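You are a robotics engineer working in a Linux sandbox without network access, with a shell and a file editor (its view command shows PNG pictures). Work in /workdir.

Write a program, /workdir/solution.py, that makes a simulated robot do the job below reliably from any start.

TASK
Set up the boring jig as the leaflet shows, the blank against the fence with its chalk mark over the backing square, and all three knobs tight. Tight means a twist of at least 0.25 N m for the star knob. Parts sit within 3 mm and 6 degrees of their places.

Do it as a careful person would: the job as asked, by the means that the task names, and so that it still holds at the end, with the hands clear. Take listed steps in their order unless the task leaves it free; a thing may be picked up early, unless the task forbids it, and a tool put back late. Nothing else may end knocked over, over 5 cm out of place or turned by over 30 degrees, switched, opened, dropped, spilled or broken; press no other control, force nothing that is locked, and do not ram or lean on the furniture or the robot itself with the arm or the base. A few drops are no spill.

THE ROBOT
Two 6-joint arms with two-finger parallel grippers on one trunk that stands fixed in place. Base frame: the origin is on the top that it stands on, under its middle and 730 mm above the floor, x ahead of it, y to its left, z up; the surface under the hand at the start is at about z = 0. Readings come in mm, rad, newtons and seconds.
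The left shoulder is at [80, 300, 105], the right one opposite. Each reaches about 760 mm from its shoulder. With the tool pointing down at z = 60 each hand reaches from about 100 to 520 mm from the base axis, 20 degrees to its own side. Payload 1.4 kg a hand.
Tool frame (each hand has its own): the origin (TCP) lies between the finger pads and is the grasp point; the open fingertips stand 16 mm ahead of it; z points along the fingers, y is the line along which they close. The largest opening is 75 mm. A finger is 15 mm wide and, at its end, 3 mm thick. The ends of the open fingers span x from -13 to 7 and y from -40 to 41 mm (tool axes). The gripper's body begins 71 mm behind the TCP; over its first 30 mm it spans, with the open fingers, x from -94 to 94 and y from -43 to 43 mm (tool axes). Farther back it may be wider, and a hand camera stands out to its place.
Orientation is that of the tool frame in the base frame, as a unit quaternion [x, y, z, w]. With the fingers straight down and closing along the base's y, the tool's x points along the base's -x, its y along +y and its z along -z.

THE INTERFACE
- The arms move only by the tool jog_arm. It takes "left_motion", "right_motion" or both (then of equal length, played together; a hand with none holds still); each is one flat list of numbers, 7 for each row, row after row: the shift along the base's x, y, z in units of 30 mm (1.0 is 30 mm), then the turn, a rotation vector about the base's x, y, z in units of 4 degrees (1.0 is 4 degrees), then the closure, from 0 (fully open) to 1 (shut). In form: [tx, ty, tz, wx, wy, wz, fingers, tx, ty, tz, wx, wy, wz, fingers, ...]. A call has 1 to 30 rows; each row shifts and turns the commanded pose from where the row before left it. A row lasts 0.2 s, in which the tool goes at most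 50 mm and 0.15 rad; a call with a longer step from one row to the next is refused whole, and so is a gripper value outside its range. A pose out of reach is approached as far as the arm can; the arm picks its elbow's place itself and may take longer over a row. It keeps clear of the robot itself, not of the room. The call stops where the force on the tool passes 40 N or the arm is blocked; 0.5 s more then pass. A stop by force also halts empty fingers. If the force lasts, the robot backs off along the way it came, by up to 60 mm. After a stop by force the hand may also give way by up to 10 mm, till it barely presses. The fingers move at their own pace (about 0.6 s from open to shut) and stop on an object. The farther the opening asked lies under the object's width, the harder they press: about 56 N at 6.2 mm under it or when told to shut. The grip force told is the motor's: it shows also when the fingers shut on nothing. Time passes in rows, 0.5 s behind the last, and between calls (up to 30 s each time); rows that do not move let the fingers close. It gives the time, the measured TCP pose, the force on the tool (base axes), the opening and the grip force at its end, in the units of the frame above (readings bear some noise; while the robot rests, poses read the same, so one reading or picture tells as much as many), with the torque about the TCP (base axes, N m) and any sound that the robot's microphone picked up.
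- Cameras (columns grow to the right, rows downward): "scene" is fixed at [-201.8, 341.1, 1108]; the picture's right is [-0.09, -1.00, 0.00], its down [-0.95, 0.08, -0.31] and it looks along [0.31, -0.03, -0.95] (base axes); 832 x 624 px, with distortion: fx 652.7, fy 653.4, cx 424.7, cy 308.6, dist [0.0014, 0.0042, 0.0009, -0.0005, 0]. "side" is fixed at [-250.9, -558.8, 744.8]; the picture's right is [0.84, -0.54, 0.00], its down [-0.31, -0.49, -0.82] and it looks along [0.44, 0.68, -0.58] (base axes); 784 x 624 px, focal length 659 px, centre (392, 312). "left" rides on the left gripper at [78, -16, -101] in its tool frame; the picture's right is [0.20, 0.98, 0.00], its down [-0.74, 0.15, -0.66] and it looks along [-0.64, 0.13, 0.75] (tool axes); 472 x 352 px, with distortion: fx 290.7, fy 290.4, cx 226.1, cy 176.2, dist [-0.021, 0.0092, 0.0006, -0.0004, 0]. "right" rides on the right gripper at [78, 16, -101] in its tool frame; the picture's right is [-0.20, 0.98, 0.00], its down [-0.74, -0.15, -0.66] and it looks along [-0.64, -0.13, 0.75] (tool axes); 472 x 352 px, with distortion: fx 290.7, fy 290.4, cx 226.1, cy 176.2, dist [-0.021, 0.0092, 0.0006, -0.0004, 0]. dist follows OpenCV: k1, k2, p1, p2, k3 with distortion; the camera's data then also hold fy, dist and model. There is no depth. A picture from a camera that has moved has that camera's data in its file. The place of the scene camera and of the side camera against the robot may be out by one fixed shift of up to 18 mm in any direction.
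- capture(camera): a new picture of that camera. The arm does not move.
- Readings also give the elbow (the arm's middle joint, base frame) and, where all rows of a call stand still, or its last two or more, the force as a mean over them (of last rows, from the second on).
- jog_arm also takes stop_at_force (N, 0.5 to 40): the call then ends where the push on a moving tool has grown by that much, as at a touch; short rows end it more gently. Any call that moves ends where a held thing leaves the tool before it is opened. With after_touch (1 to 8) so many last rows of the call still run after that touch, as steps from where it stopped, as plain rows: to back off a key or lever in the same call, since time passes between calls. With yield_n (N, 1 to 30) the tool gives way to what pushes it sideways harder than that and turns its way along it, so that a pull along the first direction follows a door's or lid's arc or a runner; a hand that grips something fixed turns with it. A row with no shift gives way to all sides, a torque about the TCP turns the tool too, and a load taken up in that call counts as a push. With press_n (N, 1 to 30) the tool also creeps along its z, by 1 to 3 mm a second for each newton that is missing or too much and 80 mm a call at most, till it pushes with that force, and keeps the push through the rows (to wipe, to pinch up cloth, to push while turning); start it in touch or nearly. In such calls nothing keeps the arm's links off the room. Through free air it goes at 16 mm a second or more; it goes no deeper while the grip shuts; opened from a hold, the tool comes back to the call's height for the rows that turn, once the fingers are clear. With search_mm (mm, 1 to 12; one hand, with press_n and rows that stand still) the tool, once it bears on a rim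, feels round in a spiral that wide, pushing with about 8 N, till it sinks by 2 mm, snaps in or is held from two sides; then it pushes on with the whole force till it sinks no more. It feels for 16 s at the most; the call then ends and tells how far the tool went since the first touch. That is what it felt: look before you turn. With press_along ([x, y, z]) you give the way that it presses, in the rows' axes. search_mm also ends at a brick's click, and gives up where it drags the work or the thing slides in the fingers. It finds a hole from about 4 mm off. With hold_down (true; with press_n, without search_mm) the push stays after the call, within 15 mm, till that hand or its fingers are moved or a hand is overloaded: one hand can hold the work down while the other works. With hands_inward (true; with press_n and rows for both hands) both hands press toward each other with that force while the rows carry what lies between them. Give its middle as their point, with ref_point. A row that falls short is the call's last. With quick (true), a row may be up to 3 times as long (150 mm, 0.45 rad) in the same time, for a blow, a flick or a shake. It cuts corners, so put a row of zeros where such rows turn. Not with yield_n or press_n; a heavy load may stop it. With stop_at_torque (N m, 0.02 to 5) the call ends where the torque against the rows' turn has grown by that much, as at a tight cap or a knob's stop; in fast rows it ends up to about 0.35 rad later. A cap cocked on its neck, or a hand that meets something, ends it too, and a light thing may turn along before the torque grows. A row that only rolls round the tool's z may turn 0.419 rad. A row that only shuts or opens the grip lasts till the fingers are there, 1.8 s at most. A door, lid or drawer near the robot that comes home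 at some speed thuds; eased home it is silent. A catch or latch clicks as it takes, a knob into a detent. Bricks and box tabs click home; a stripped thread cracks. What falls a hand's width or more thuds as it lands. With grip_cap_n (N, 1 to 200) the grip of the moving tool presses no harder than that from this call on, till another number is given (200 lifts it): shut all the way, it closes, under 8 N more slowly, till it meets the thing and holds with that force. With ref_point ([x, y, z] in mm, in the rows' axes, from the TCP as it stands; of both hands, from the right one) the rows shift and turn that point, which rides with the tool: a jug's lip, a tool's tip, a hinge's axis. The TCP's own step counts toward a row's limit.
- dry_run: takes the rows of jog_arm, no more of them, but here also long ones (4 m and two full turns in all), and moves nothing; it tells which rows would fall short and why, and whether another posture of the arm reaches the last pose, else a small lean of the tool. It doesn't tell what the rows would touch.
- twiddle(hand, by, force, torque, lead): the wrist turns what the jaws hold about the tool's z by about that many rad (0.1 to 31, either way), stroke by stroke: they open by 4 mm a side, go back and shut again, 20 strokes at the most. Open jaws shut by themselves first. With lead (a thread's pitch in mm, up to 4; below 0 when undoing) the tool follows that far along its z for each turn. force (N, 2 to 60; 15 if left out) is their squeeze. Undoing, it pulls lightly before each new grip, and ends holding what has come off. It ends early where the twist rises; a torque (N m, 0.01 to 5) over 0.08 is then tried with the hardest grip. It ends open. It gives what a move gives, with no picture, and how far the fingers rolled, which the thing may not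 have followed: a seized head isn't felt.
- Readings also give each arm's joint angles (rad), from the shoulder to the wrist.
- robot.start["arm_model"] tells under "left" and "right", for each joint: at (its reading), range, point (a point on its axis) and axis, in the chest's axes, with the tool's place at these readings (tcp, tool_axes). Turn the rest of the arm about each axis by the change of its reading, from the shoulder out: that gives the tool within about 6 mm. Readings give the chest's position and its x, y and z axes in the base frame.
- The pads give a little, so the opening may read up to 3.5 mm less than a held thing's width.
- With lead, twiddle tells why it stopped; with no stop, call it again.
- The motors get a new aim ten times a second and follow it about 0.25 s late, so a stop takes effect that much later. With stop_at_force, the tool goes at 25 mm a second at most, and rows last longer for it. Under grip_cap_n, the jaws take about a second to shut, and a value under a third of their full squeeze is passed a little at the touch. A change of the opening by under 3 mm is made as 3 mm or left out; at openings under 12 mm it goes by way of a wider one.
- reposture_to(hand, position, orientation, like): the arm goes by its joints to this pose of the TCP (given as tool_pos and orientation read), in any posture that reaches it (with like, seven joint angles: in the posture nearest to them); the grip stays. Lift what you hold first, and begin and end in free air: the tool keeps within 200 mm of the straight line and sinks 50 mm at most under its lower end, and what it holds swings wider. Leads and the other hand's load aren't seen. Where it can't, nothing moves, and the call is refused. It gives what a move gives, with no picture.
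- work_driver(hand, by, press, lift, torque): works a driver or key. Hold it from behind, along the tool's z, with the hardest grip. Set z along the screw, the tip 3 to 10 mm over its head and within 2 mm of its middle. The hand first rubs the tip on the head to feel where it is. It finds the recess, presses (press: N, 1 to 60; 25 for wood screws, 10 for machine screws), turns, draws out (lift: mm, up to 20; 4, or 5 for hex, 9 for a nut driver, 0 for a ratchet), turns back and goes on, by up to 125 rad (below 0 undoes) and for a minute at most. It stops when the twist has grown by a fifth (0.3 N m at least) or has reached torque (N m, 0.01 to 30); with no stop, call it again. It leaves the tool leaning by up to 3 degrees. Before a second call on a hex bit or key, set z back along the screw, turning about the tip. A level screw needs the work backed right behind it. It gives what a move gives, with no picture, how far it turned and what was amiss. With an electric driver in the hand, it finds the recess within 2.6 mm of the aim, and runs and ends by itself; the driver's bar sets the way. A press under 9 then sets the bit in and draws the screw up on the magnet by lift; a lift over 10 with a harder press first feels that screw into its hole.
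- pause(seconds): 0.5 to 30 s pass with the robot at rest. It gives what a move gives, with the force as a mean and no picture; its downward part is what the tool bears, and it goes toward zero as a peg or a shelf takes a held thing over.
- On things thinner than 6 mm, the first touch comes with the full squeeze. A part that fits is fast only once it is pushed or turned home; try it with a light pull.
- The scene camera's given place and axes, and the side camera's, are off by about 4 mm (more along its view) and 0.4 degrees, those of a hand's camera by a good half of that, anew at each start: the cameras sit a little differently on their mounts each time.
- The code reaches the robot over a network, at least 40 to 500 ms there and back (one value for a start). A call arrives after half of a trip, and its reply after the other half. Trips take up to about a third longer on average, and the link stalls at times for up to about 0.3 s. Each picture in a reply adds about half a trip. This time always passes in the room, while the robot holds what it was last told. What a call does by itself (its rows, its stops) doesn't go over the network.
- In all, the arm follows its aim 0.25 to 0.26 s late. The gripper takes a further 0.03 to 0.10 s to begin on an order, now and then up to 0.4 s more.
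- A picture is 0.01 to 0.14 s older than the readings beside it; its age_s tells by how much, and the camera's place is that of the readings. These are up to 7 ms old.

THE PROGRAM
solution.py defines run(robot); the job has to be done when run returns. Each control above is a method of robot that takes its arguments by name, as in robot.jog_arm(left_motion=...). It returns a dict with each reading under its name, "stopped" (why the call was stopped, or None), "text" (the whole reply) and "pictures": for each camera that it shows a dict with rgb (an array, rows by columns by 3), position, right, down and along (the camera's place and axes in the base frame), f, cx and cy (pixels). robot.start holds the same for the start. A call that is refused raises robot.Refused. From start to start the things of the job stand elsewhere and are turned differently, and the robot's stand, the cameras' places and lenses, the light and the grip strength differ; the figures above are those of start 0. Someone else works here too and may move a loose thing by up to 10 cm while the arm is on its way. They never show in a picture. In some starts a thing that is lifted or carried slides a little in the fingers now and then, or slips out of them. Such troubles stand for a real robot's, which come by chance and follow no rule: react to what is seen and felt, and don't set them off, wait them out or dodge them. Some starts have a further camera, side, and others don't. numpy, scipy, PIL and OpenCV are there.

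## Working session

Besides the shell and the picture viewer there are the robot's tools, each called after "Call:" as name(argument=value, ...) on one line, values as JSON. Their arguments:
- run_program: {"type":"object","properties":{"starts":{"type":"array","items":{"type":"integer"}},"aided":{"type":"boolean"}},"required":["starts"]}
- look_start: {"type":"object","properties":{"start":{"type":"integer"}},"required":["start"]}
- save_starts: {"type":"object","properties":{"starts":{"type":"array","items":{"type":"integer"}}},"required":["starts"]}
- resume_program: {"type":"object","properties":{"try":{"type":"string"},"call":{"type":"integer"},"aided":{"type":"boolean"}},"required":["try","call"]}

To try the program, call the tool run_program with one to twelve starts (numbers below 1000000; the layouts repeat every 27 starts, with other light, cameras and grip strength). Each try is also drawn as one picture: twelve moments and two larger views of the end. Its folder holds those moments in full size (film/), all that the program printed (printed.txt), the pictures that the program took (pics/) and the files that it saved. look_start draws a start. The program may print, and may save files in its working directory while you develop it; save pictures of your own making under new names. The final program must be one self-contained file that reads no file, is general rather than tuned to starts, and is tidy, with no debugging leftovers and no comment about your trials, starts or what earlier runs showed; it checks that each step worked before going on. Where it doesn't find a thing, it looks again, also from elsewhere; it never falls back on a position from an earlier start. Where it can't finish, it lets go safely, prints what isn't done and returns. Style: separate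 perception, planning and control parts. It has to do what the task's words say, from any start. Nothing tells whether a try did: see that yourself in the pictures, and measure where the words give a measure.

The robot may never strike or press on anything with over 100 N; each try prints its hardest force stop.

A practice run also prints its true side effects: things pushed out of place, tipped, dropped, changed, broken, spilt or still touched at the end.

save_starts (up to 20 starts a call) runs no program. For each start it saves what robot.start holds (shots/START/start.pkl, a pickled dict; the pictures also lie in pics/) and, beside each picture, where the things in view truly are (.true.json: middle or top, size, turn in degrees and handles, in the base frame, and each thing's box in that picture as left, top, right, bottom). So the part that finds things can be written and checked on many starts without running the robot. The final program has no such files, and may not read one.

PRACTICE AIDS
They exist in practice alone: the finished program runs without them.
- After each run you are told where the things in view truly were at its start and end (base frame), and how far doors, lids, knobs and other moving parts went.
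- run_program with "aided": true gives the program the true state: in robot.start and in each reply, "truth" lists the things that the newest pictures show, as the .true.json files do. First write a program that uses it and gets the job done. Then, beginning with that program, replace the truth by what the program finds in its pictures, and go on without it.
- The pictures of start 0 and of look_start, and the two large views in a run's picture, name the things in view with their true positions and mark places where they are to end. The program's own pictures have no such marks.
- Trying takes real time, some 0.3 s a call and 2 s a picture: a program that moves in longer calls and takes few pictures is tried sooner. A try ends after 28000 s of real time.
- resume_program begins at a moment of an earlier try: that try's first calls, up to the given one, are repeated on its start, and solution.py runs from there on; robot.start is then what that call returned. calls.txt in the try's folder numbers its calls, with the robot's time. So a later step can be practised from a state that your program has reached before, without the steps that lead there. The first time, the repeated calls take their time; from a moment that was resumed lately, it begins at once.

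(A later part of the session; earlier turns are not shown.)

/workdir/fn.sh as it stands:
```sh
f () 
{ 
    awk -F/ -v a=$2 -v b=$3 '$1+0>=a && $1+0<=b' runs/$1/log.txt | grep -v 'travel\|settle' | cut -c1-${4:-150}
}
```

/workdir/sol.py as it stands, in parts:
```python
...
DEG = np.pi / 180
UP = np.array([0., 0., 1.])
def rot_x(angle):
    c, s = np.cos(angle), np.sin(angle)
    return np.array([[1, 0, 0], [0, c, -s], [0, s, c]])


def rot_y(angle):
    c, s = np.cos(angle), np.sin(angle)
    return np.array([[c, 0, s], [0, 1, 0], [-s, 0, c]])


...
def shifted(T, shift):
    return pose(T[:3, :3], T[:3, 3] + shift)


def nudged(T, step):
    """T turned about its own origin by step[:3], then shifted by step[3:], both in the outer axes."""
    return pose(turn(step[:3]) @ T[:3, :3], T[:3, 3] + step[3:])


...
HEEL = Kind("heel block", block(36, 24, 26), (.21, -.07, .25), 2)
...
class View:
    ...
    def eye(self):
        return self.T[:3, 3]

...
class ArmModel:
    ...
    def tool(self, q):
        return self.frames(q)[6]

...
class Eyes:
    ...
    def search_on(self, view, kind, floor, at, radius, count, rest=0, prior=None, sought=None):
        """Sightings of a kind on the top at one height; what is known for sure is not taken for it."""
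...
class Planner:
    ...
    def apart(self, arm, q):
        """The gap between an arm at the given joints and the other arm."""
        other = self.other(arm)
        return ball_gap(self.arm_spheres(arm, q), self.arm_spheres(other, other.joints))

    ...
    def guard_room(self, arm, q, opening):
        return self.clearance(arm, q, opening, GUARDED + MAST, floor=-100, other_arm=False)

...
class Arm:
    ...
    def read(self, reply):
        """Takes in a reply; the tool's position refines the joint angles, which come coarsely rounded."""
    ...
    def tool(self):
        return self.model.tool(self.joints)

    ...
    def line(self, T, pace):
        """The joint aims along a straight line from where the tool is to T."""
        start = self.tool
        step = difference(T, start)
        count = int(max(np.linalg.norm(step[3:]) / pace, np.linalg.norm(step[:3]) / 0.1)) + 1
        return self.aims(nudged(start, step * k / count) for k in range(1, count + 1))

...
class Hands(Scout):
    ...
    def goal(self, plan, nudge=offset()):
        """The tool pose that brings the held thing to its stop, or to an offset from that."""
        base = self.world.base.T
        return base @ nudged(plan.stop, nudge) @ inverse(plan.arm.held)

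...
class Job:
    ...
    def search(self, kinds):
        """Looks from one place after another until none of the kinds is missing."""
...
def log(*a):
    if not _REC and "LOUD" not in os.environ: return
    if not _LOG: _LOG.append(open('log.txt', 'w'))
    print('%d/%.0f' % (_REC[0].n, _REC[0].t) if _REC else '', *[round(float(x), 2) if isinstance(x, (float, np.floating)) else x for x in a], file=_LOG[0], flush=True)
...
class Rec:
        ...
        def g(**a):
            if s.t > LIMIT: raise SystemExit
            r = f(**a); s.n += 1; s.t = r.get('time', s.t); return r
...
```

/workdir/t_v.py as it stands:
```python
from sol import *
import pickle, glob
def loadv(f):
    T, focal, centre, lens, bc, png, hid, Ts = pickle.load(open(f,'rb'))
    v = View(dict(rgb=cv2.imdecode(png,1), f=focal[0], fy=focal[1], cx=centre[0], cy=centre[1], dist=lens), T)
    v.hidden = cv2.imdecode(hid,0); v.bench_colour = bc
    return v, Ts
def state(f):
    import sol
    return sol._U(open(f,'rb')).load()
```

View /workdir/v/a.png

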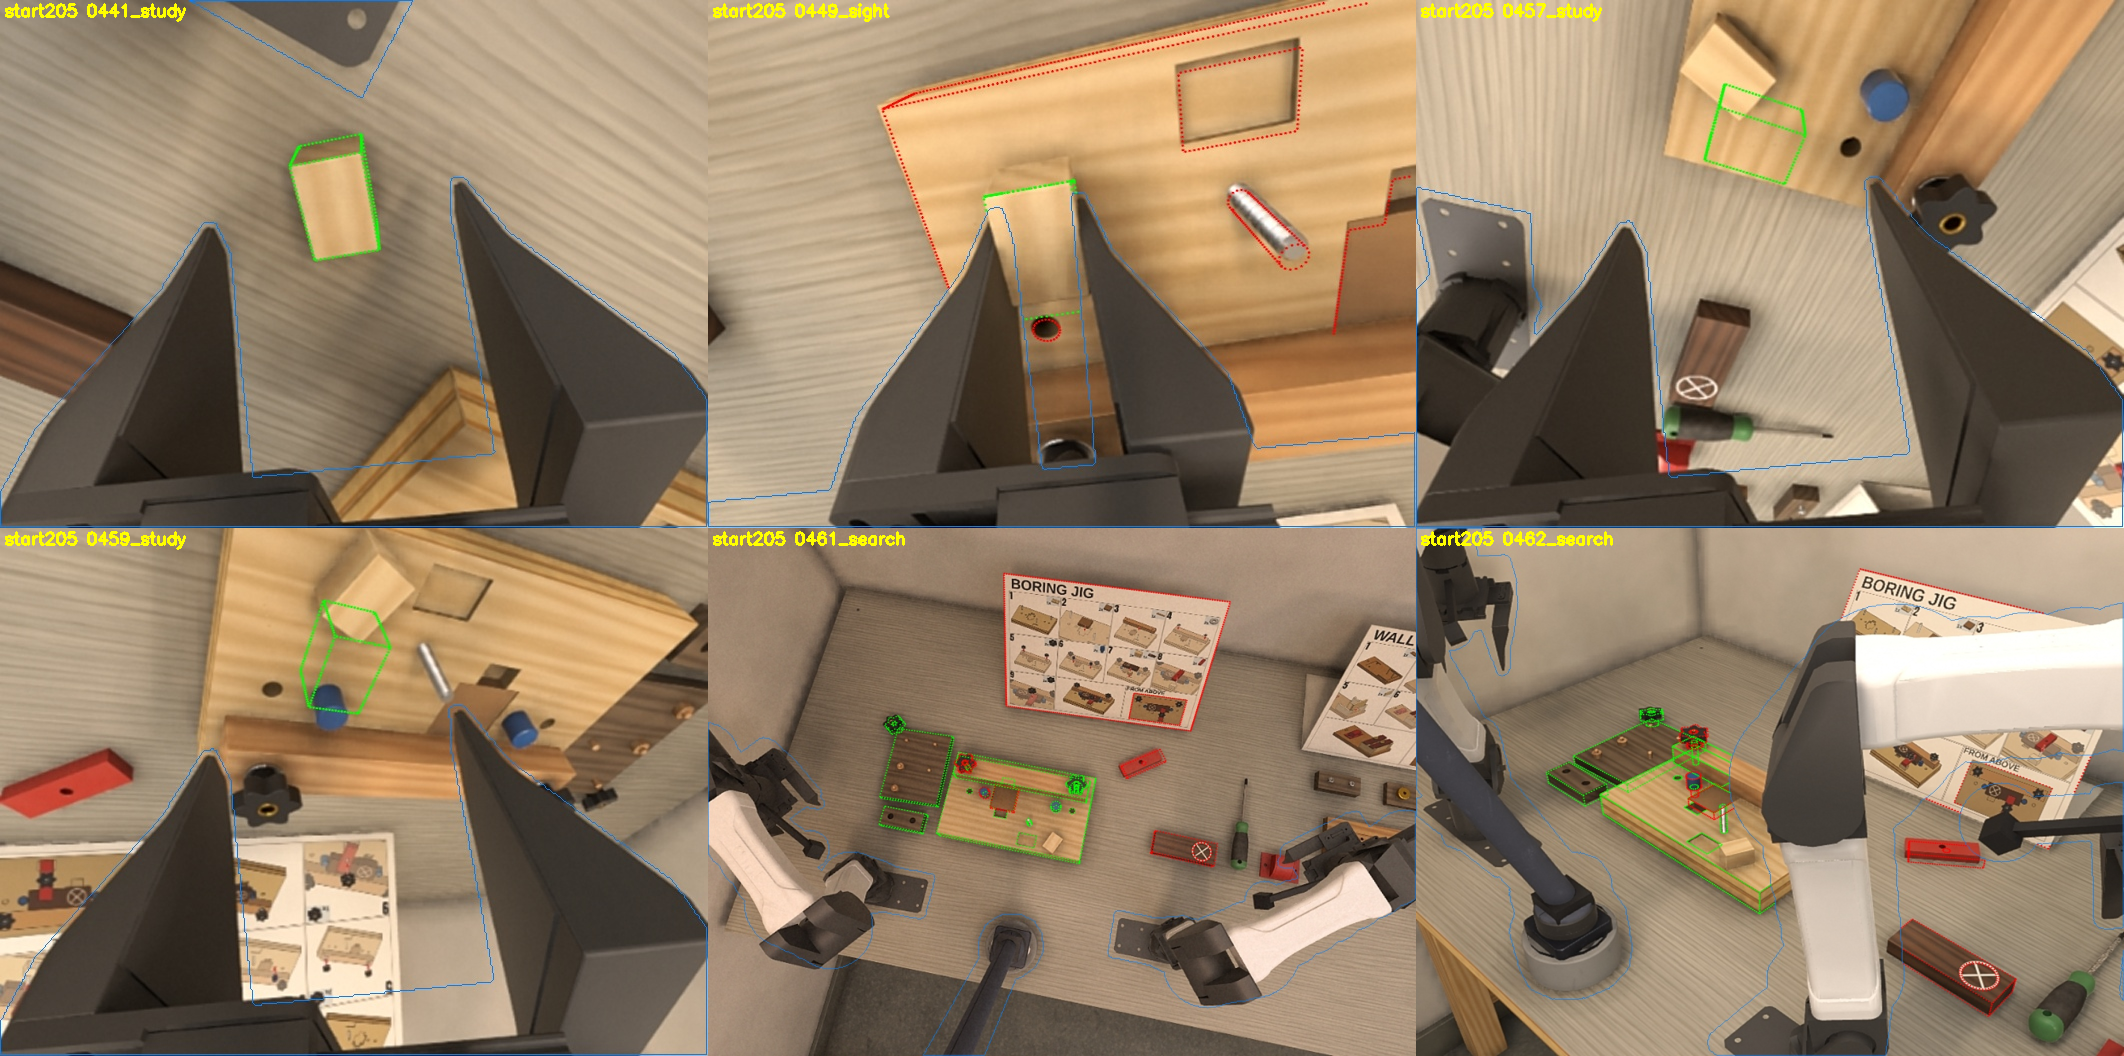

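```bash
cd /workdir && cat > t_sl.py <<'E'
import glob,re,numpy as np
for d in sorted(glob.glob('runs/02[45]_*')+glob.glob('runs/03[0-9]_*')):
    try: L=open(d+'/log.txt').read().split('\n')
    except Exception: continue
    step=''
    for i,l in enumerate(L):
        if 'STEP' in l: step=l.split('STEP')[1]
        if 'has slipped' in l and 'TROUBLE' in l: print(d[5:],step,l)
        m=re.search(r'or slid (\S+) (\d+) \[(.*?)\] \[(.*?)\]',l)
        if m:
            m0=re.search(r'in hand (\S+) (\d+)',L[i-1]); s0,c0=float(m0.group(1)),int(m0.group(2))
            s,c=float(m.group(1)),int(m.group(2)); sh=np.array(m.group(3).split(),float); r=np.array(m.group(4).split(),float)
            if s*min(1,c/max(c0,1))>s0+.12+.004*np.linalg.norm(sh) and (np.linalg.norm(sh)>2 or abs(r[1])>3):
                nxt=[x for x in L[i+1:i+12] if 'gauge' in x or 'peck' in x or 'lower' in x or 'in hand' in x][:2]
                print(d[5:],step,l.split()[0],s0,c0,'->',s,c,sh,r[1],'|',' ; '.join(re.sub(r'\s+',' ',x)[:60] for x in nxt))
E
python3 t_sl.py; cat > t_p7.py <<'E'
from t_v import *
np.set_printoptions(precision=3)
d=state('runs/030_start205/state_0448.pkl'); h=d['hands']; plan=d['plan']; a=plan.arm
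print(a.joints,a.tool[:3,3],h.goal(plan)[:3,3],h.planner.guard_room(a,a.joints,24),h.planner.apart(a,a.joints))
a.held=nudged(a.held,np.r_[0,-18.3*DEG,0,-2.3,0,-5.56]); g=h.goal(plan)
print(g[:3,3],(a.tool-g)[2,3],g[:3,2])
for q in a.line(shifted(g,UP*((a.tool-g)[2,3]-9)),4): print(q,h.planner.guard_room(a,q,24))
E
python3 t_p7.py
```

```text
024_start135  left stop pin 301/846 0.3 53 -> 0.6 53 [-3.08  0.35  2.8 ] -0.75 | 303/853 gauge [-0.59 -0.69 -4.45] [-1.5 0.5 0.6] ; 304/856 gauge [-0.81 -0.37 -4.6 ] [-0.7 0.9 5.2]
024_start135  right stop pin 372/1007 0.39 67 -> 0.54 74 [-2.69  0.52  6.53] 7.45 | 374/1016 gauge [-1.75 -1.5 -1.33] [ 2. 3.4 -3.4] ; 381/1031 peck (0, 0, 0) [-2.29 0.53 0.37] [-0.4 -1.3 -0.4]
024_start135  right stop pin 498/1276 0.34 55 -> 0.58 54 [-2.63  0.39  2.96] -0.9 | 500/1284 gauge [ 0.78 0.34 -4.03] [ 0.6 -0.9 2.1] ; 501/1287 gauge [ 0.84 0.63 -4.24] [-1. -1. 5.5]
024_start136  fence 171/365 0.25 192 -> 0.43 210 [-3.94  0.04  6.6 ] 6.33 | 177/378 peck (0, 0, 0) [-2.01 2.73 6.88] [-0.5 0.1 9.3] ; 182/386 peck (1, 1, 0) [-1.31 3.22 7.09] [-0.8 -0.2 7.8]
024_start136  fence 198/413 0.27 221 -> 0.67 240 [6.12 0.12 5.57] 1.86 | 204/426 peck (0, 0, 0) [-0.72 -1.41 -0.57] [-0.1 0.9 4.8] ; 208/434 peck (2.6, 0, 0) [-1.02 -2.42 -0.3 ] [0.5 0.5 3.6]
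024_start136  fence 268/554 0.42 191 -> 0.78 196 [0.87 0.09 4.61] -1.44 | 273/565 peck (0, 0, 0) [-0.58 1.09 -8.26] [ 3.6 3.5 -0.8] ; 274/568 lower [ 0.66 0.39 21.15] [ 1. 0.6 -1.6]
024_start136  right washer 319/657 0.45 52 -> 0.67 51 [-0.76  0.22  0.53] 6.11 | 321/663 gauge [-0.73 -0.18 -2.31] [-0.9 1.2 0.7] ; 325/669 peck (0, 0, 0) [ 0.42 0.02 -5.74] [-0.4 0. 0. ]
024_start136  left stop pin 532/1186 0.4 70 -> 0.71 68 [-1.96  0.48  1.49] 2.57 | 533/1189 lower [-0.81 0.69 1.63] [-0.4 1.2 -0.6] ; 534/1191 lower [-0.37 -0.51 -1.68] [ 1.5 -2.4 1.2]
024_start136  clamp bar 727/1547 TROUBLE the clamp bar has slipped
024_start137  left washer 110/251 0.45 49 -> 0.62 52 [-1.35 -0.15  2.92] 2.84 | 112/258 gauge [ 0.15 0.94 -1.19] [-0.5 -0.5 1.7] ; 116/264 peck (0, 0, 0) [-0.2 0.53 -5.56] [ 0.1 -0.4 -0.3]
024_start137  left stop pin 337/834 0.59 54 -> 0.75 54 [-2.33  0.22  1.85] -0.91 | 339/840 gauge [ 0.47 -0.38 -2.58] [-1.9 -0.1 2.1] ; 344/849 peck (0, 0, 0) [ 0.05 0.12 -7.16] [-0.3 -0.3 -0.6]
024_start142  right washer 171/362 TROUBLE the washer has slipped
024_start142  right washer 186/392 0.39 51 -> 0.53 51 [-2.16  0.49  4.41] -8.41 | 188/399 gauge [ 0.33 -0.44 -3.76] [-0.5 0.3 1.5] ; 189/401 gauge [ 0.6 -0.65 -4.15] [-0.7 1. 3.4]
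024_start142  left stop pin 398/953 0.41 54 -> 0.69 54 [-2.12  0.36  2.92] -0.72 | 400/960 gauge [ 0.98 1.13 -3.83] [-1. -0.2 0.2] ; 401/962 gauge [ 0.78 1.03 -4.14] [0. 0.6 4.2]
024_start142  clamp bar 531/1226 0.43 168 -> 0.75 179 [-0.61  0.08  4.56] -0.4 | 533/1233 gauge [-0.33 0.52 -0.69] [-0.7 -1.4 3.3] ; 537/1240 peck (0, 0, 0) [ 0.1 -0.09 -6.43] [ 0.5 0.5 -0.8]
024_start145  backing square 55/205 0.46 118 -> 0.61 125 [-1.86 -0.16  2.65] -1.86 | 57/211 gauge [ 0.84 1.27 -3.51] [0.4 0. 1.7] ; 58/214 gauge [ 0.88 1.4 -3.73] [-0.9 -2. 1.1]
024_start145  backing square 79/251 0.41 124 -> 0.61 129 [-2.36 -0.22  3.3 ] 0.09 | 81/257 gauge [ 0.44 1.1 -3.58] [0.9 1.5 1.2] ; 82/259 gauge [ 0.12 1.38 -3.81] [0. 1. 2.6]
024_start145  backing square 113/315 0.37 126 -> 0.61 130 [-2.37 -0.52  3.3 ] -0.01 | 115/321 gauge [ 0.91 -0.25 -3.16] [-4.2 -6.1 -0.7] ; 116/324 gauge [ 0.38 0.75 -3.42] [0. 0.2 3.8]
024_start145  left stop pin 387/1002 0.36 40 -> 0.56 43 [-2.49  0.5   3.26] -0.99 | 389/1008 gauge [ 0.5 -0.63 -3.52] [-0.2 0.4 0.7] ; 390/1010 gauge [ 0.86 -0.22 -3.71] [-0.3 -0.8 2.7]
024_start145  clamp star knob 634/1549 0.41 200 -> 0.57 195 [ 0.82  0.02 -1.69] 3.38 | 635/1553 lower [-0.3 0.3 4.46] [-0.5 -0.6 -0.5] ; 636/1555 lower [ 0.41 -0.69 -0.25] [0.2 0.1 1.1]
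024_start148  left stop pin 402/964 0.46 46 -> 0.6 49 [-2.1   0.15  3.  ] -0.51 | 404/970 gauge [-0.58 -0.4 -3.26] [-0.9 1.5 0.6] ; 405/973 gauge [ 0.04 0.12 -3.41] [ 0.1 -0.2 3.9]
024_start149  left stop pin 366/902 0.46 46 -> 0.64 51 [-2.33  0.33  3.09] -0.33 | 368/908 gauge [-0.39 -0.02 -3.77] [ 0.1 -0.4 1.9] ; 369/911 gauge [-0.02 0.08 -4.11] [-2.1 1.6 2.6]
024_start149  blank 489/1142 TROUBLE the blank has slipped
024_start153  right stop pin 449/1190 0.29 52 -> 0.68 56 [-4.16  0.29  4.74] -0.77 | 451/1196 gauge [ 0.1 -0.07 -3.25] [-0.2 -0.3 1.7] ; 452/1198 gauge [-0.27 -0.03 -3.69] [-1.4 2.4 3.1]
024_start155  right stop pin 337/824 0.53 51 -> 0.7 53 [-1.58  0.43  2.  ] -0.72 | 339/830 gauge [ 0.92 -1.64 -3.64] [-1.5 2.8 0.8] ; 340/832 gauge [ 0.88 -1.61 -3.73] [ 0. -2. 3.5]
024_start158  heel block 386/887 0.3 79 -> 0.7 89 [ 1.4  -0.05  3.94] 0.74 | 388/892 gauge [-0.25 -0.22 -0.48] [-1.7 0.6 4.4] ; 394/902 peck (0, 0, 0) [ 0.06 0.09 -0.21] [-1.6 -0.1 7.5]
024_start158  blank 416/947 0.3 312 -> 0.58 354 [1.46 0.02 6.75] 7.05 | 420/956 peck (0, 0, 0) [ 0.14 0.24 -6.1 ] [ 0.8 -0.2 0.2] ; 421/958 lower [-0.07 -0.13 5.26] [ 0.1 0.4 -1.3]
024_start158  clamp bar 454/1015 0.35 154 -> 0.73 150 [-1.85 -0.19 -1.23] -0.14 | 456/1021 gauge [ 2.66 -1.55 0.04] [-0.6 -0.9 4.5] ; 460/1028 peck (0, 0, 0) [-0.09 -0.06 -7.53] [ 1. -0.1 -1.2]
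025_start166  right stop pin 341/838 0.28 53 -> 0.57 53 [-2.74  0.33  3.49] -0.23 | 343/845 gauge [ 0.57 -0.34 -4.22] [-0.2 -0.9 1.3] ; 344/848 gauge [ 0.87 0.06 -4.53] [-1. 0.4 3.1]
025_start167  left washer 249/336 0.47 41 -> 0.61 41 [-3.25  0.26  3.02] 1.59 | 251/341 gauge [ 0.61 0.36 -4.06] [0.2 0.6 0.8] ; 252/344 gauge [ 0.65 0.59 -4.58] [-1.1 0.7 3.5]
025_start167  right washer 274/391 0.37 52 -> 0.58 54 [-1.97  0.35  2.35] 1.28 | 276/397 gauge [ 1.68 -0.69 -2.03] [-0.3 0. 1.3] ; 282/408 peck (0, 0, 0) [ 0.05 0.28 -7.23] [-0.4 0.4 -0.6]
025_start167  heel block 547/1049 0.51 85 -> 0.74 86 [-0.63 -0.19  3.68] -2.65 | 549/1056 gauge [-0.26 1.11 -0.02] [0.5 0.6 5.1] ; 553/1062 peck (0, 0, 0) [ 0.11 0.98 -0.56] [-0.3 0.6 4.4]
025_start167  blank 592/1133 0.18 299 -> 0.7 318 [-0.35  0.02  5.9 ] -1.39 | 597/1146 peck (0, 0, 0) [-0.36 0.26 -7.22] [-0.6 -0.4 -1.4] ; 598/1149 lower [0.51 0.24 4.08] [ 0.1 1.5 -0.2]
025_start171  fence 95/220 TROUBLE the fence has slipped
025_start171  left stop pin 380/868 0.41 48 -> 0.8 45 [-1.1   0.23  3.44] -0.67 | 382/874 gauge [ 0.71 0.88 -2.42] [-3.9 4.8 -1.6] ; 386/880 peck (0, 0, 0) [ 0.13 0.32 -6.38] [-0.2 -0.1 -0.1]
025_start179  right stop pin 406/967 0.39 56 -> 0.65 56 [-2.9   0.41  3.65] -0.11 | 408/973 gauge [ 0.27 -0.75 -3.87] [-1. 1.6 -0.2] ; 409/975 gauge [ 0.63 -0.33 -4.18] [-1.6 0.1 2.5]
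025_start184  right washer 194/482 0.48 49 -> 0.64 49 [-1.89  0.06  1.91] 2.77 | 196/489 gauge [ 0.42 0.44 -0.89] [ 0.2 -1. 2.9] ; 202/502 peck (0, 0, 0) [ 0. 0.66 -8.39] [ 1.4 -0.6 0.9]
025_start188  left stop pin 320/766 0.4 67 -> 0.7 70 [-3.62  0.36  2.69] -1.64 | 322/772 gauge [-0.45 0.35 -1.75] [0.5 0.4 4.7] ; 327/781 peck (0, 0, 0) [ 0.13 0.27 -7.47] [-0.4 1.4 -0.9]
030_start189  right star knob 218/487 0.25 169 -> 0.69 174 [-1.05  0.08 -1.9 ] -0.14 | 220/493 gauge [-0.54 0.03 -1.04] [-0.7 -0.1 1.9] ; 226/503 peck (0, 0, 0) [ 1.14 0.65 -0.93] [ 0.8 -1.4 4.5]
030_start190  right star knob 289/785 0.19 133 -> 0.59 140 [ 1.16 -0.21  2.37] -0.36 | 291/794 gauge [-0.61 -0.53 -3.24] [1.4 1.3 0.6] ; 292/796 gauge [-0.68 -0.94 -3.64] [-0.7 -0.3 1.7]
030_start190  left stop pin 413/1044 0.4 74 -> 0.55 75 [ 0.99  0.42 -2.81] -0.12 | 415/1050 gauge [ 1.57 -1.47 -0.69] [-0.4 0.1 1.5] ; 420/1060 peck (0, 0, 0) [ 2.76 -2.52 0.08] [ 0.1 -0.2 2. ]
030_start190  right stop pin 456/1139 0.34 54 -> 0.58 54 [-2.91 -0.19  3.33] -0.65 | 458/1146 gauge [-0.02 0.09 -3.98] [-0.5 -0.4 1.4] ; 459/1149 gauge [ 0.02 0.11 -4.19] [-1.6 -1.2 2.7]
030_start194  left washer 111/256 0.39 42 -> 0.63 50 [0.27 0.15 1.32] 11.61 | 113/262 gauge [ 0.85 0.05 -1.84] [-0.2 -0.2 2.3] ; 119/271 peck (0, 0, 0) [ 1.07 -0.36 0.11] [ 0.5 -0.4 3.9]
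030_start200  right stop pin 332/833 0.45 50 -> 0.7 52 [-2.15  0.47  2.43] -1.01 | 334/840 gauge [-0.17 -0.46 -3.56] [ 0. -0.6 2.1] ; 335/842 gauge [-0.05 -0.02 -3.85] [-2.2 -1.4 6.6]
030_start202  backing square 100/249 0.51 125 -> 0.68 127 [-2.72  0.03  3.54] -1.55 | 102/257 gauge [ 0.21 -0.06 -3.51] [0. 0.6 0.4] ; 103/259 gauge [ 0.39 -0.34 -3.8 ] [-0.6 0.3 2.1]
030_start202  right washer 232/543 0.44 53 -> 0.6 52 [ 0.27  0.03 -2.84] 1.52 | 236/559 in hand 0.59 52 [-0.02 0.04 -0.01] [-0.21 0. 0.15] ; 238/566 gauge [ 0.95 -0.67 0.04] [-0.5 1.6 0.9]
030_start205  right stop pin 396/1022 0.42 55 -> 0.73 53 [-2.71  0.24  2.92] -0.77 | 398/1029 gauge [ 1.23 0.43 -3.26] [-0.2 0.6 0.7] ; 399/1031 gauge [ 0.73 0.14 -3.4 ] [ 0.2 -1.3 3.9]
030_start205  heel block 449/1104 0.37 93 -> 0.63 85 [-2.32 -0.15 -5.56] -18.31 | 450/1108 lower [-1.64 0.37 33.56] [ 2. 2.6 13.8]
030_start207  left stop pin 314/759 0.4 51 -> 0.54 52 [-3.05  0.28  2.48] -1.37 | 316/765 gauge [-0.19 -0.44 0.37] [-0.9 0.8 5. ] ; 322/776 peck (0, 0, 0) [ 0.21 -0.09 -7.22] [-0.1 0.3 0. ]
030_start207  right stop pin 346/812 0.5 52 -> 0.68 54 [-1.93  0.36  2.13] -0.2 | 348/818 gauge [ 0.39 0.21 -3.43] [ 0.8 -0.7 3.9] ; 349/820 gauge [ 0.22 0.32 -3.73] [ 0.1 -0.5 4.9]
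030_start208  left stop pin 309/738 0.43 45 -> 0.57 48 [-2.84  0.1   3.01] 0.39 | 311/744 gauge [-1.54 1.32 0.67] [-3.1 -0.3 4.5] ; 316/752 peck (0, 0, 0) [-0.06 0.29 -6.41] [-1. 0. -0.2]
030_start209  blank 463/1098 0.4 321 -> 0.63 329 [ 1.13 -0.08  2.79] 2.92 | 466/1106 peck (0, 0, 0) [-0.09 0.67 -7.56] [ 0.7 -0.9 -1.6] ; 467/1109 lower [-0.28 0.68 4.62] [-0.2 1.5 -0.7]
030_start212  left washer 84/207 0.33 51 -> 0.63 47 [ 1.83 -0.   -1.87] 0.82 | 86/213 gauge [ 0.68 -0.21 1.4 ] [-0.3 -0.8 4.5] ; 90/219 peck (0, 0, 0) [ 1.09 0.06 -4.3 ] [ 0.8 -0.6 0.6]
030_start214  fence 72/198 TROUBLE the fence has slipped
030_start214  left stop pin 338/879 0.35 44 -> 0.57 45 [-1.93  0.25  1.53] -3.39 | 340/886 gauge [ 0.54 -0.5 -2.41] [-0.4 -0.5 2.2] ; 345/896 peck (0, 0, 0) [ 0.34 -1.32 -6.09] [-0.7 0. 1.2]
030_start214  heel block 445/1044 0.56 54 -> 0.8 54 [-2.31  0.25  3.49] 0.93 | 447/1051 gauge [ 0.58 0.91 -1.61] [-0.3 -0.2 4.2] ; 453/1063 peck (0, 0, 0) [-0.06 0.43 -3.91] [ 0.9 -0.3 3.2]
030_start214  blank 471/1105 0.38 319 -> 0.61 335 [ 1.23 -0.08  2.79] 3.35 | 476/1120 peck (0, 0, 0) [-0.51 0.89 -7.13] [ 0.1 -1.7 -1.7] ; 477/1122 lower [0.03 0.06 4.6 ] [-0.5 0.1 -2. ]
[0.778 0.358 1.639 1.283 1.414 0.735] [230.496 -53.08   77.065] [230.681 -52.742  64.324] 40 256.04439610434457
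[229.957 -52.713  59.37 ] 17.69488644000016 [-0.5    0.009 -0.866]
[0.75  0.413 1.599 1.33  1.363 0.713] 40
[0.73  0.472 1.558 1.379 1.315 0.678] 40
[0.711 0.532 1.516 1.431 1.269 0.642] 40
[0.695 0.594 1.473 1.485 1.227 0.604] 40
```

```bash
cd /workdir && for d in runs/030_*; do echo -n "$d: "; grep gripped $d/log.txt | awk '{printf "%s(%.1f) ", $4, $3-$4}'; echo; done; cat > t_h.py <<'E'
from t_v import *
d=state('runs/030_start205/state_0448.pkl'); h=d['hands']; w=h.world; e=h.eyes
ims=[]
for n,nm in ((457,'study'),(459,'study'),(461,'search'),(462,'search')):
    v,_=loadv('runs/030_start205/v_%04d_%s.pkl'%(n,nm))
    for R in (np.eye(3),rot_x(np.pi/2),rot_y(np.pi/2)):
        HEEL.rests=[(R,-(HEEL.shape.corners@R[2]).min())]
        f=e.search_on(v,HEEL,38,np.array([230,-40,0]),110,3)
        print(n,[(round(s.merit,2),round(s.support,2),round(s.contrast,2),s.T[:3,3].round(1)) for s in f[:2]])
E
python3 t_h.py
```

```text
runs/030_start189: 50(-1.0) 40(-0.2) 24(-1.2) 24(-1.2) 42(-1.5) 42(-1.5) 20(-1.3) 20(-1.3) 20(-1.3) 36(-1.0) 36(-1.0) 46(-0.4) 28(-0.5) 42(-1.5) 
runs/030_start190: 50(-1.0) 40(-0.5) 24(-1.2) 24(-1.2) 42(-1.4) 42(-1.4) 38(-1.6) 20(-1.5) 20(-1.5) 36(-1.0) 46(-0.5) 28(-0.4) 42(-1.4) 
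runs/030_start194: 50(-0.9) 40(-0.4) 24(-2.2) 24(-1.8) 42(-1.5) 42(-1.5) 38(-1.5) 20(-1.3) 20(-1.3) 36(-0.8) 46(-0.5) 28(-0.5) 38(-1.5) 
runs/030_start200: 50(-1.0) 40(-0.2) 24(-1.5) 24(-2.2) 38(-1.5) 38(-1.5) 20(-1.5) 20(-1.5) 24(-1.0) 36(-1.0) 46(-0.8) 28(-0.5) 42(-1.5) 
runs/030_start202: 50(-1.0) 50(-1.0) 40(-0.3) 24(-1.4) 24(-1.4) 38(-1.4) 42(-1.5) 42(-1.6) 20(-1.5) 20(-1.5) 36(-1.0) 46(-0.6) 46(-0.8) 28(-0.5) 38(-1.4) 
runs/030_start205: 50(-1.0) 40(-0.2) 24(-1.2) 24(-1.2) 38(-1.5) 42(-1.5) 38(-1.5) 20(-1.5) 20(-1.5) 24(-0.8) 
runs/030_start207: 50(-1.0) 40(-0.2) 24(-1.3) 24(-1.9) 38(-1.3) 42(-1.4) 20(-1.5) 20(-1.5) 36(-1.0) 24(-0.8) 46(-0.6) 46(-0.9) 28(-0.3) 42(-1.7) 42(-1.7) 
runs/030_start208: 50(-1.0) 40(-0.4) 24(-2.0) 24(-1.3) 38(-1.6) 42(-1.7) 20(-1.6) 20(-1.6) 36(-1.1) 46(-0.6) 28(-0.3) 38(-1.6) 
runs/030_start209: 50(-1.0) 40(-0.3) 24(-1.4) 24(-1.4) 42(-1.4) 38(-1.5) 20(-1.4) 20(-1.4) 24(-0.8) 46(-0.5) 46(-0.8) 28(-0.5) 38(-1.5) 
runs/030_start210: 50(-1.0) 40(-0.2) 24(-2.0) 24(-1.5) 38(-1.5) 38(-1.5) 20(-1.5) 20(-1.5) 36(-1.0) 46(-0.8) 28(-0.5) 42(-1.5) 38(-1.5) 
runs/030_start212: 50(-1.0) 40(-0.2) 24(-2.1) 24(-1.6) 38(-1.4) 42(-1.5) 20(-1.5) 20(-1.5) 24(-0.9) 46(-0.8) 28(-0.6) 42(-1.4) 42(-1.5) 
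runs/030_start214: 50(-1.3) 40(-0.4) 40(-0.4) 24(-1.7) 24(-1.2) 42(-1.7) 42(-1.4) 20(-1.3) 20(-1.5) 24(-1.0) 46(-0.6) 28(-0.6) 38(-1.5) 
457 [(np.float64(0.35), np.float64(0.38), np.float64(0.36), array([209.1, -40.1,  50.8])), (np.float64(0.15), np.float64(0.13), np.float64(0.44), array([196.7, -65.9,  51. ]))]
457 [(np.float64(0.59), np.float64(0.65), np.float64(0.35), array([209.2, -41. ,  49.3])), (np.float64(0.22), np.float64(0.17), np.float64(0.48), array([197.1, -70.2,  50. ]))]
457 [(np.float64(0.33), np.float64(0.41), np.float64(0.31), array([205.2, -35.2,  56.3])), (np.float64(0.21), np.float64(0.18), np.float64(0.46), array([201.3, -73.4,  56. ]))]
459 [(np.float64(0.33), np.float64(0.4), np.float64(0.32), array([209.8, -40.6,  50.6])), (np.float64(0.24), np.float64(0.2), np.float64(0.47), array([271.4, -90.4,  50.9]))]
459 [(np.float64(0.45), np.float64(0.55), np.float64(0.32), array([210.6, -40.1,  49.4])), (np.float64(0.21), np.float64(0.17), np.float64(0.47), array([274.2, -90. ,  50. ]))]
459 [(np.float64(0.29), np.float64(0.35), np.float64(0.31), array([200.6, -44.5,  56. ])), (np.float64(0.21), np.float64(0.18), np.float64(0.45), array([262.4, -94.7,  56. ]))]
461 [(np.float64(0.34), np.float64(0.47), np.float64(0.28), array([210.3, -38.2,  50.9])), (np.float64(0.29), np.float64(0.32), np.float64(0.36), array([285.3, -88.5,  51. ]))]
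461 [(np.float64(0.47), np.float64(0.31), np.float64(0.57), array([285.5, -89.1,  50. ])), (np.float64(0.32), np.float64(0.45), np.float64(0.27), array([210.3, -39.6,  49.9]))]
461 [(np.float64(0.29), np.float64(0.4), np.float64(0.28), array([205.4, -38.8,  56. ])), (np.float64(0.28), np.float64(0.28), np.float64(0.39), array([285.2, -88.2,  56. ]))]
462 [(np.float64(0.38), np.float64(0.37), np.float64(0.4), array([188.6, -91.4,  51. ])), (np.float64(0.32), np.float64(0.47), np.float64(0.26), array([252.8,   7. ,  51. ]))]
462 [(np.float64(0.47), np.float64(0.43), np.float64(0.42), array([189.7, -91.5,  50. ])), (np.float64(0.45), np.float64(0.61), np.float64(0.29), array([210.7, -38.9,  49.8]))]
462 [(np.float64(0.34), np.float64(0.31), np.float64(0.42), array([189.6, -97.5,  56. ])), (np.float64(0.32), np.float64(0.47), np.float64(0.26), array([247.5,  -0.2,  56. ]))]
```

```bash
cd /workdir && grep -n "def nudged" -A6 src/1_geometry.py; grep -n "def in_place" -A6 src/1_geometry.py; for r in 214 202 207 209; do echo "== $r"; grep -B9 -A3 TROUBLE runs/030_start$r/log.txt | grep -v 'settle' | cut -c1-190; done
```

```text
54:def nudged(T, step):
55-    """T turned about its own origin by step[:3], then shifted by step[3:], both in the outer axes."""
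56-    return pose(turn(step[:3]) @ T[:3, :3], T[:3, 3] + step[3:])
57-
58-
59-def swung(T, centre, angle):
60-    """T turned about the upright through a point."""
73:def in_place(A, B, mm=2.6, degrees=4.):
74-    """Whether two poses differ by less than a length and an angle."""
75-    return distance(A, B) < mm and np.linalg.norm(difference(A, B)[:3]) < degrees * DEG
76-
77-
78-def unit(vector):
79-    return vector / (np.linalg.norm(vector, axis=-1, keepdims=True) + 1e-12)
== 214
61/178   examine fence [1.33 0.78 0.81 1.1  0.64 0.79] [ 0.51 -0.99  0.65 -0.08  0.   -0.18]
61/178   slid 1.34 0.78 0.81 0.07 [ 0.47 -0.67  0.66]
61/178   examine heel block [0.94 0.57 0.63 0.6  0.44 0.53] [ 0.97 -2.52  0.03 -0.02 -0.03 -0.91]
64/186     creep [1.25 0.59 0.82] [-5.5  1.6 -0.4]
65/187     creep [ 0.3   0.22 -0.61] [-2.6  0.8 -1.1]
66/189     gripped 39.6 40 59.3
68/193    stopped: stopped in row 4 (left hand): the held thing left the tool; the commanded pose is now the measured one 107.94 [-6.6  1.4 -2.8]
68/193 FREE HAND 0.0 Trouble('the fence has slipped')
72/198 TROUBLE the fence has slipped
73/202     travel 9 [ 0.46 -0.14 -0.39]
74/202   examine fence [1.07 0.62 0.85 0.19 0.13 0.57] [ 2.5  -2.11 -2.17 -0.38 -1.72 -5.2 ]
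74/202   slid 1.09 0.63 0.85 0.9 [ 2.55 -2.06 -2.22]
--
368/921     dry run left hand would fall short: row 7, 8, 9 (row 7: the arm would meet the robot's body; short
369/921     dry run left hand would fall short: row 7, 8, 9 (row 7: the arm would meet the robot's body; short
370/921     dry run left hand would fall short: row 7, 8, 9 (row 7: the arm would meet the robot's body; short
371/921     dry run left hand would fall short: row 7, 8, 9 (row 7: the arm would meet the robot's body; short
372/921     dry run every row is in reach
372/921  plan left -24 2.73 35 True 16.0 [80.7 10.   2. ]
373/935    stopped: None 44.16 [-1.  -1.2  0.7]
373/935    adrift [0.68 2.66 1.75] [-1.  -1.2  0.7]
374/937    rested [-0.28 -0.07  0.54]
374/937 TROUBLE the arm was stopped on its way
375/943     travel 19 [-0.7  -0.78  1.14]
376/943   examine stop pin [0.91 0.53 0.78 0.85 0.49 0.78] [-0.02  0.13 -0.19 -0.   -0.06 -0.  ]
376/943   examine pin holder [0.91 0.56 0.62 0.9  0.56 0.62] [ 1.06 -0.23 -0.6  -0.01 -0.04 -0.35]
== 202
158/364   slid 1.37 0.8 0.81 0.31 [-0.08 -0.61  1.  ]
158/364   examine star knob [0. 0. 0.] [0. 0. 0. 0. 0. 0.]
158/364  plan right 16 0.25 55 True 40.0 [ 0.  53.4 15. ]
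159/368     travel 4 [ 1.26 -1.5  -0.69]
160/368   examine fence [0.92 0.54 0.78 0.04 0.1  0.15] [-22.8   -5.12   0.03   0.07   0.03   0.22]
160/368   slid 1.3 0.76 0.79 0.01 [-11.56 -53.54  -0.11]
160/368   examine heel block [0. 0. 0.] [0. 0. 0. 0. 0. 0.]
160/368   examine clamp bar [0. 0. 0.] [0. 0. 0. 0. 0. 0.]
160/368   slid 0.0 0.0 0.0 0.0 [ 0.02  0.42 -0.  ]
160/368 TROUBLE the fence has moved
161/373     travel 10 [ 3.04 -1.04  3.41]
162/373   examine fence [1.26 0.73 0.84 1.25 0.73 0.84] [ 0.31  0.05 -0.66 -0.16 -0.16 -0.01]
162/373   slid 1.27 0.74 0.84 0.58 [ 0.3   0.15 -0.68]
--
211/481     travel 21 [-0.69  0.1   1.32]
212/481   examine washer [1.15 0.8  0.56 1.14 0.79 0.56] [-0.63  0.99 -0.01  0.01  0.02 -0.  ]
212/481   examine knob board [0.68 0.75 0.35 0.67 0.74 0.34] [-1.03  0.1   0.64 -0.    0.2   0.05]
212/481   examine star knob [0.96 0.66 0.56 0.96 0.66 0.56] [ 0.87 -0.97 -1.47  0.3  -1.04  1.12]
212/481  plan right 35 4.46 39 True 7.0 [115.   53.4  34.5]
213/486     travel 9 [-1.14 -0.71  0.09]
215/497     travel 38 [ 1.84 -1.74  0.73]
216/497   examine washer [0.43 0.41 0.41 0.43 0.41 0.4 ] [ 0.53  3.72  0.02  0.04 -0.    0.  ]
216/497   examine washer [0.43 0.41 0.41 0.43 0.41 0.4 ] [ 0.53  3.72  0.02  0.04 -0.    0.  ]
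216/497 TROUBLE the washer is not under the hand
218/509     travel 38 [ 2.77 -1.1  -0.09]
219/512     travel 7 [ 0.2  -0.59  0.58]
220/512   examine washer [1.   0.73 0.52 1.   0.73 0.52] [ 0.42  0.06 -0.03  0.04  0.01  0.  ]
220/512   examine knob board [0.61 0.63 0.37 0.61 0.63 0.37] [ 1.47 -0.28 -1.14  0.02 -0.03 -0.07]
220/512   examine star knob [0.75 0.65 0.45 0.75 0.65 0.45] [ 0.88  0.48 -0.45  0.43 -0.43  0.3 ]
220/512  plan right 35 4.54 39 True 7.0 [115.   53.4  34.5]
221/519     travel 7 [-0.86  0.28  0.96]
221/519 TROUBLE there is no free way for the arm
222/523     travel 7 [-0.97  0.45  0.81]
223/523   examine washer [1.03 0.73 0.54 1.02 0.73 0.54] [-0.02  0.36  0.    0.01 -0.    0.  ]
223/523   examine knob board [0.62 0.65 0.37 0.43 0.46 0.37] [ 0.12  0.3  -0.04 -0.01  0.02 -0.05]
== 207
491/1066     peck (0, 0, -1.8) [ 0.33 -0.37 -0.16] [-1.7  0.1  3.8]
493/1068 FREE HAND 35.0 Trouble('the heel block does not go into its place')
494/1069     pull [-0.27  0.33  5.77] [-0.2  0.5 -1.3] -0.04 35.0
495/1073     travel 7 [-3.41  4.5  -2.95]
495/1073    adrift [-3.41  4.5  -2.95] [-0.4  0.8 -0.1]
496/1074    rested [-0.    0.19 -0.1 ]
497/1074   in hand 0.67 81 [-0.09  0.07  0.05] [-0.02  0.06 -0.01]
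498/1076     lower [-0.19  0.23  6.11] [ 1.1 -0.6  0.9]
499/1078     lower [0.18 0.13 0.05] [ 0.3 -0.1  1.5]
503/1083 TROUBLE the heel block does not go into its place
504/1087     travel 10 [0.9  0.77 0.49]
505/1087   examine heel block [0.42 0.56 0.29 0.4  0.53 0.28] [-1.51 -0.64 -0.58 -0.01  0.    0.15]
505/1087  plan left 0 0.84 39 True 4.0 [ 35. -69.   9.]
== 209
413/964   calibration view 7 0.71 294 [228.06  48.01  38.14  -0.23   0.21 -90.3 ]
413/964 calibrate 3 [1.1 1.  0.6] [ 0.   0.6 -0.  -0.  -0.2 -0.1] [ 0.05 -0.74] [-0.6 -0.3  1.1]
413/964   calibration view 8 0.36 275 [223.58  47.69  37.04   3.5   -1.91 -91.73]
413/964   calibration view 0 0.46 265 [230.82  44.28  33.93  -2.12   2.5  -91.91]
413/964   calibration view 1 0.3 371 [230.49  38.34  57.03   9.44   4.89 -91.85]
413/964   calibration view 2 0.21 356 [237.84  41.15  46.35   0.57  -1.03 -95.8 ]
413/964   calibration view 3 0.25 377 [234.97  63.2   37.51  -3.14  -1.63 -87.85]
413/964   calibration view 5 0.37 290 [247.8   57.99  33.01  -6.57   4.09 -82.2 ]
413/964   calibration view 8 0.36 275 [223.58  47.69  37.04   3.5   -1.91 -91.73]
413/964 TROUBLE the right hand's camera did not find the base
414/978     travel 7 [ 1.47 -0.52  0.2 ]
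416/982     travel 7 [ 0.87 -0.79 -1.37]
418/987     travel 12 [ 1.89 -0.83  0.12]
```

```bash
cd /workdir && . fn.sh; f 030_start207 440 492 150 | head -60; echo; f 030_start209 395 440 170 | head -70
```

```text
440/976   base 0.58 0.62 697 [-0.53  0.53  0.24 -0.11 -0.99 -0.95]
440/976   in hand 0.77 77 [-0.23  0.05  0.28] [-0.01 -0.08  0.04]
442/982     gauge [ 0.78 -1.41 -0.22] [-0.6  0.   4.5]
445/984   base 0.54 0.61 664 [ 0.39  0.23 -0.14 -0.04 -1.1  -0.75]
445/984   or base 0.6 0.63 667 [ 0.42  0.87 -0.15 -0.28 -1.17 -0.84]
447/991     peck (0, 0, 0) [-0.33 -0.43 -0.08] [0.  0.3 4.1]
451/998     peck (1, 1, 0) [ 0.83 -1.1  -0.17] [-0.8  0.6  4.8]
455/1005     peck (-1, -1, 0) [ 0.58 -0.79 -0.43] [-1.   1.4  3.4]
458/1010     peck (1, -1, 0) [ 0.38 -0.76 -0.52] [-0.8  0.8  4.8]
461/1016     peck (-1, 1, 0) [ 0.75 -1.06 -0.13] [1.3 0.2 6.1]
464/1018   base 0.57 0.62 684 [-0.48 -1.05  0.14 -0.06 -1.02 -0.94]
464/1018   in hand 0.76 80 [-0.05 -0.07  0.07] [-0.   -0.06 -0.03]
466/1023     gauge [ 0.95 -0.46 -0.38] [ 0.  -0.7  3.1]
469/1026   base 0.58 0.62 658 [ 0.43 -0.06 -0.06  0.04 -1.09 -0.82]
470/1029     peck (0, 0, 0) [ 1.14 -0.68 -0.02] [ 0.3 -0.1  5.1]
473/1034     peck (2.6, 0, 0) [ 0.85 -1.27 -0.19] [ 1.  -0.4  8.2]
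477/1042     peck (-2.6, 0, 0) [ 0.74 -0.92 -0.16] [ 1.  -0.5  5.3]
480/1047     peck (0, 1.7, 0) [ 0.64 -0.65 -0.04] [-0.3 -0.2  4.4]
484/1054     peck (0, -1.7, 0) [ 0.85 -1.22 -0.2 ] [ 0.4 -0.6  5.4]
487/1059     peck (0, 0, 1.8) [ 0.26 -0.28 -0.2 ] [ 1.1 -0.3  5.1]
491/1066     peck (0, 0, -1.8) [ 0.33 -0.37 -0.16] [-1.7  0.1  3.8]

413/964 mount 0.85 [1.31 1.71 0.08 0.03 0.05 0.05]
413/964   calibration view 0 0.39 338 [213.69  11.78  43.     0.09   8.19 -91.46]
413/964   calibration view 1 0.54 288 [227.9   40.4   35.56  -0.34   0.36 -90.57]
413/964 calibrate 1 [0.6] [ 0.2  1.4 -0.1 -2.1  1.3 -0.3] [0.18 0.73] [-0.4 -0.2  5.1]
413/964   calibration view 2 0.4 349 [234.82  26.78  37.38   6.55  -7.22 -91.05]
413/964   calibration view 3 0.45 328 [243.57  51.77  35.09   1.16  -5.22 -90.05]
413/964   calibration view 4 0.68 201 [213.38  61.32  34.59  -2.06   3.71 -90.36]
413/964 calibrate 2 [3.9 4.5] [ 0.5  3.2 -0.1 -2.1  0.3  0.3] [-0.11 -0.88] [-0.7 -1.6  4. ]
413/964   calibration view 5 0.28 429 [223.22 101.89  54.07  -6.66  -3.71 -89.63]
413/964   calibration view 6 0.71 546 [232.5   45.92  39.09  -0.1   -1.11 -90.32]
413/964 calibrate 3 [8.3 4.3 4.6] [ 0.9  2.8 -1.1 -0.7  0.6  0.5] [-0.33 -0.12] [-0.1  0.9  1.5]
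413/964 calibrate 2 [1.  0.6] [ 0.   0.7 -0.  -0.1 -0.1 -0.1] [ 0.03 -0.62] [-0.5 -0.1  0.9]
413/964   calibration view 7 0.71 294 [228.06  48.01  38.14  -0.23   0.21 -90.3 ]
413/964 calibrate 3 [1.1 1.  0.6] [ 0.   0.6 -0.  -0.  -0.2 -0.1] [ 0.05 -0.74] [-0.6 -0.3  1.1]
413/964   calibration view 8 0.36 275 [223.58  47.69  37.04   3.5   -1.91 -91.73]
413/964   calibration view 0 0.46 265 [230.82  44.28  33.93  -2.12   2.5  -91.91]
413/964   calibration view 1 0.3 371 [230.49  38.34  57.03   9.44   4.89 -91.85]
413/964   calibration view 2 0.21 356 [237.84  41.15  46.35   0.57  -1.03 -95.8 ]
413/964   calibration view 3 0.25 377 [234.97  63.2   37.51  -3.14  -1.63 -87.85]
413/964   calibration view 5 0.37 290 [247.8   57.99  33.01  -6.57   4.09 -82.2 ]
413/964   calibration view 8 0.36 275 [223.58  47.69  37.04   3.5   -1.91 -91.73]
413/964 TROUBLE the right hand's camera did not find the base
431/1014 mount 0.86 [ 1.34  1.75  0.13  0.05 -0.04  0.02]
431/1014   calibration view 0 0.73 282 [227.71  48.1   38.07  -0.31   0.02 -90.26]
431/1014 calibrate 1 [0.1] [ 0.1  0.5 -0.  -0.2 -0.1  0. ] [ 0.06 -0.66] [-0.  -0.2  0.5]
431/1014   calibration view 1 0.7 291 [244.16  48.36  34.47   3.09  -2.85 -90.33]
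431/1014 calibrate 2 [0.3 0.4] [ 0.   0.6 -0.  -0.4 -0.1 -0. ] [ 0.04 -0.73] [-0.1 -0.5  0.7]
431/1014   calibration view 2 0.39 271 [220.6  129.99  31.69   1.3    1.54 -89.31]
431/1014   calibration view 3 0.53 174 [224.53 124.06  30.52  -0.75   0.36 -89.68]
431/1014 calibrate 3 [ 3.8  5.7 38.7] [ 0.8 -3.1  0.4  1.4  0.8  0.1] [0.72 0.89] [-8.3 -6.3 -2.6]
431/1014 calibrate 2 [0.3 0.4] [ 0.   0.6 -0.  -0.4 -0.1 -0. ] [ 0.04 -0.73] [-0.1 -0.5  0.7]
431/1014   calibration view 4 0.31 219 [245.78  49.74  38.48  -0.14   1.07 -90.5 ]
431/1014   calibration view 5 0.68 383 [228.32  50.55  37.39   0.61   0.04 -90.3 ]
431/1014 calibrate 3 [0.9 1.2 2.1] [-0.   0.7 -0.3 -0.2 -0.1 -0.1] [ 0.02 -0.6 ] [-0.1 -1.7  0.3]
431/1014   calibration view 6 0.21 334 [243.65  48.23  35.15   2.13   0.53 -95.63]
431/1014   calibration view 7 0.68 346 [227.23  48.1   37.1   -0.78   0.44 -90.34]
431/1014 calibrate 4 [0.8 1.  2.8 1.4] [-0.   0.7 -0.3 -0.2 -0.  -0.2] [ 0.05 -0.69] [-0.5 -2.5  0.7]
431/1014   calibration view 8 0.3 400 [237.06  46.06  58.9   -7.2   -3.1  -86.78]
431/1014   calibration view 2 0.44 288 [225.26  44.17  40.39   0.15  -0.63 -92.06]
431/1014   calibration view 3 0.33 405 [234.97  45.83  41.34   1.99  -3.17 -96.73]
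431/1014   calibration view 4 0.31 224 [245.7   48.13  38.37   0.22   0.9  -90.32]
431/1014   calibration view 6 0.21 334 [244.21  48.16  35.34   2.36   0.35 -95.76]
431/1014   calibration view 8 0.3 400 [237.06  46.06  58.9   -7.2   -3.1  -86.78]
433/1026   examine blank [1.02 0.59 0.66 0.83 0.49 0.66] [ 3.92  4.62 -0.3   0.3  -0.1   0.24]
433/1026   slid 1.02 0.59 0.66 0.94 [ 3.9   4.61 -0.32]
433/1026   examine clamp bar [1.33 0.77 0.8  1.32 0.77 0.8 ] [ 2.83 -0.35 -2.65  0.01 -0.01  0.12]
433/1026   slid 1.38 0.81 0.8 0.93 [ 4.02 -0.45 -3.65]
434/1026     dry run every row is in reach
435/1026     dry run every row is in reach
435/1026  plan right 12 10.83 61 False 0.0 [-85. -48.  11.]
437/1032   examine blank [1.47 0.86 0.78 0.77 0.45 0.78] [-0.9  -0.22  0.14  0.01  0.06 -0.16]
437/1032   slid 1.48 0.86 0.78 0.26 [-0.88 -0.21  0.17]
437/1032   examine clamp bar [1.38 0.8  0.75 1.36 0.79 0.75] [-0.16  0.16  1.35  0.06 -0.05  0.27]
437/1032   slid 1.38 0.81 0.75 1.0 [-0.29  0.16  1.44]
440/1039     creep [-0.53 -0.38 -0.45] [ 0.4 -0.4  0.6]
```

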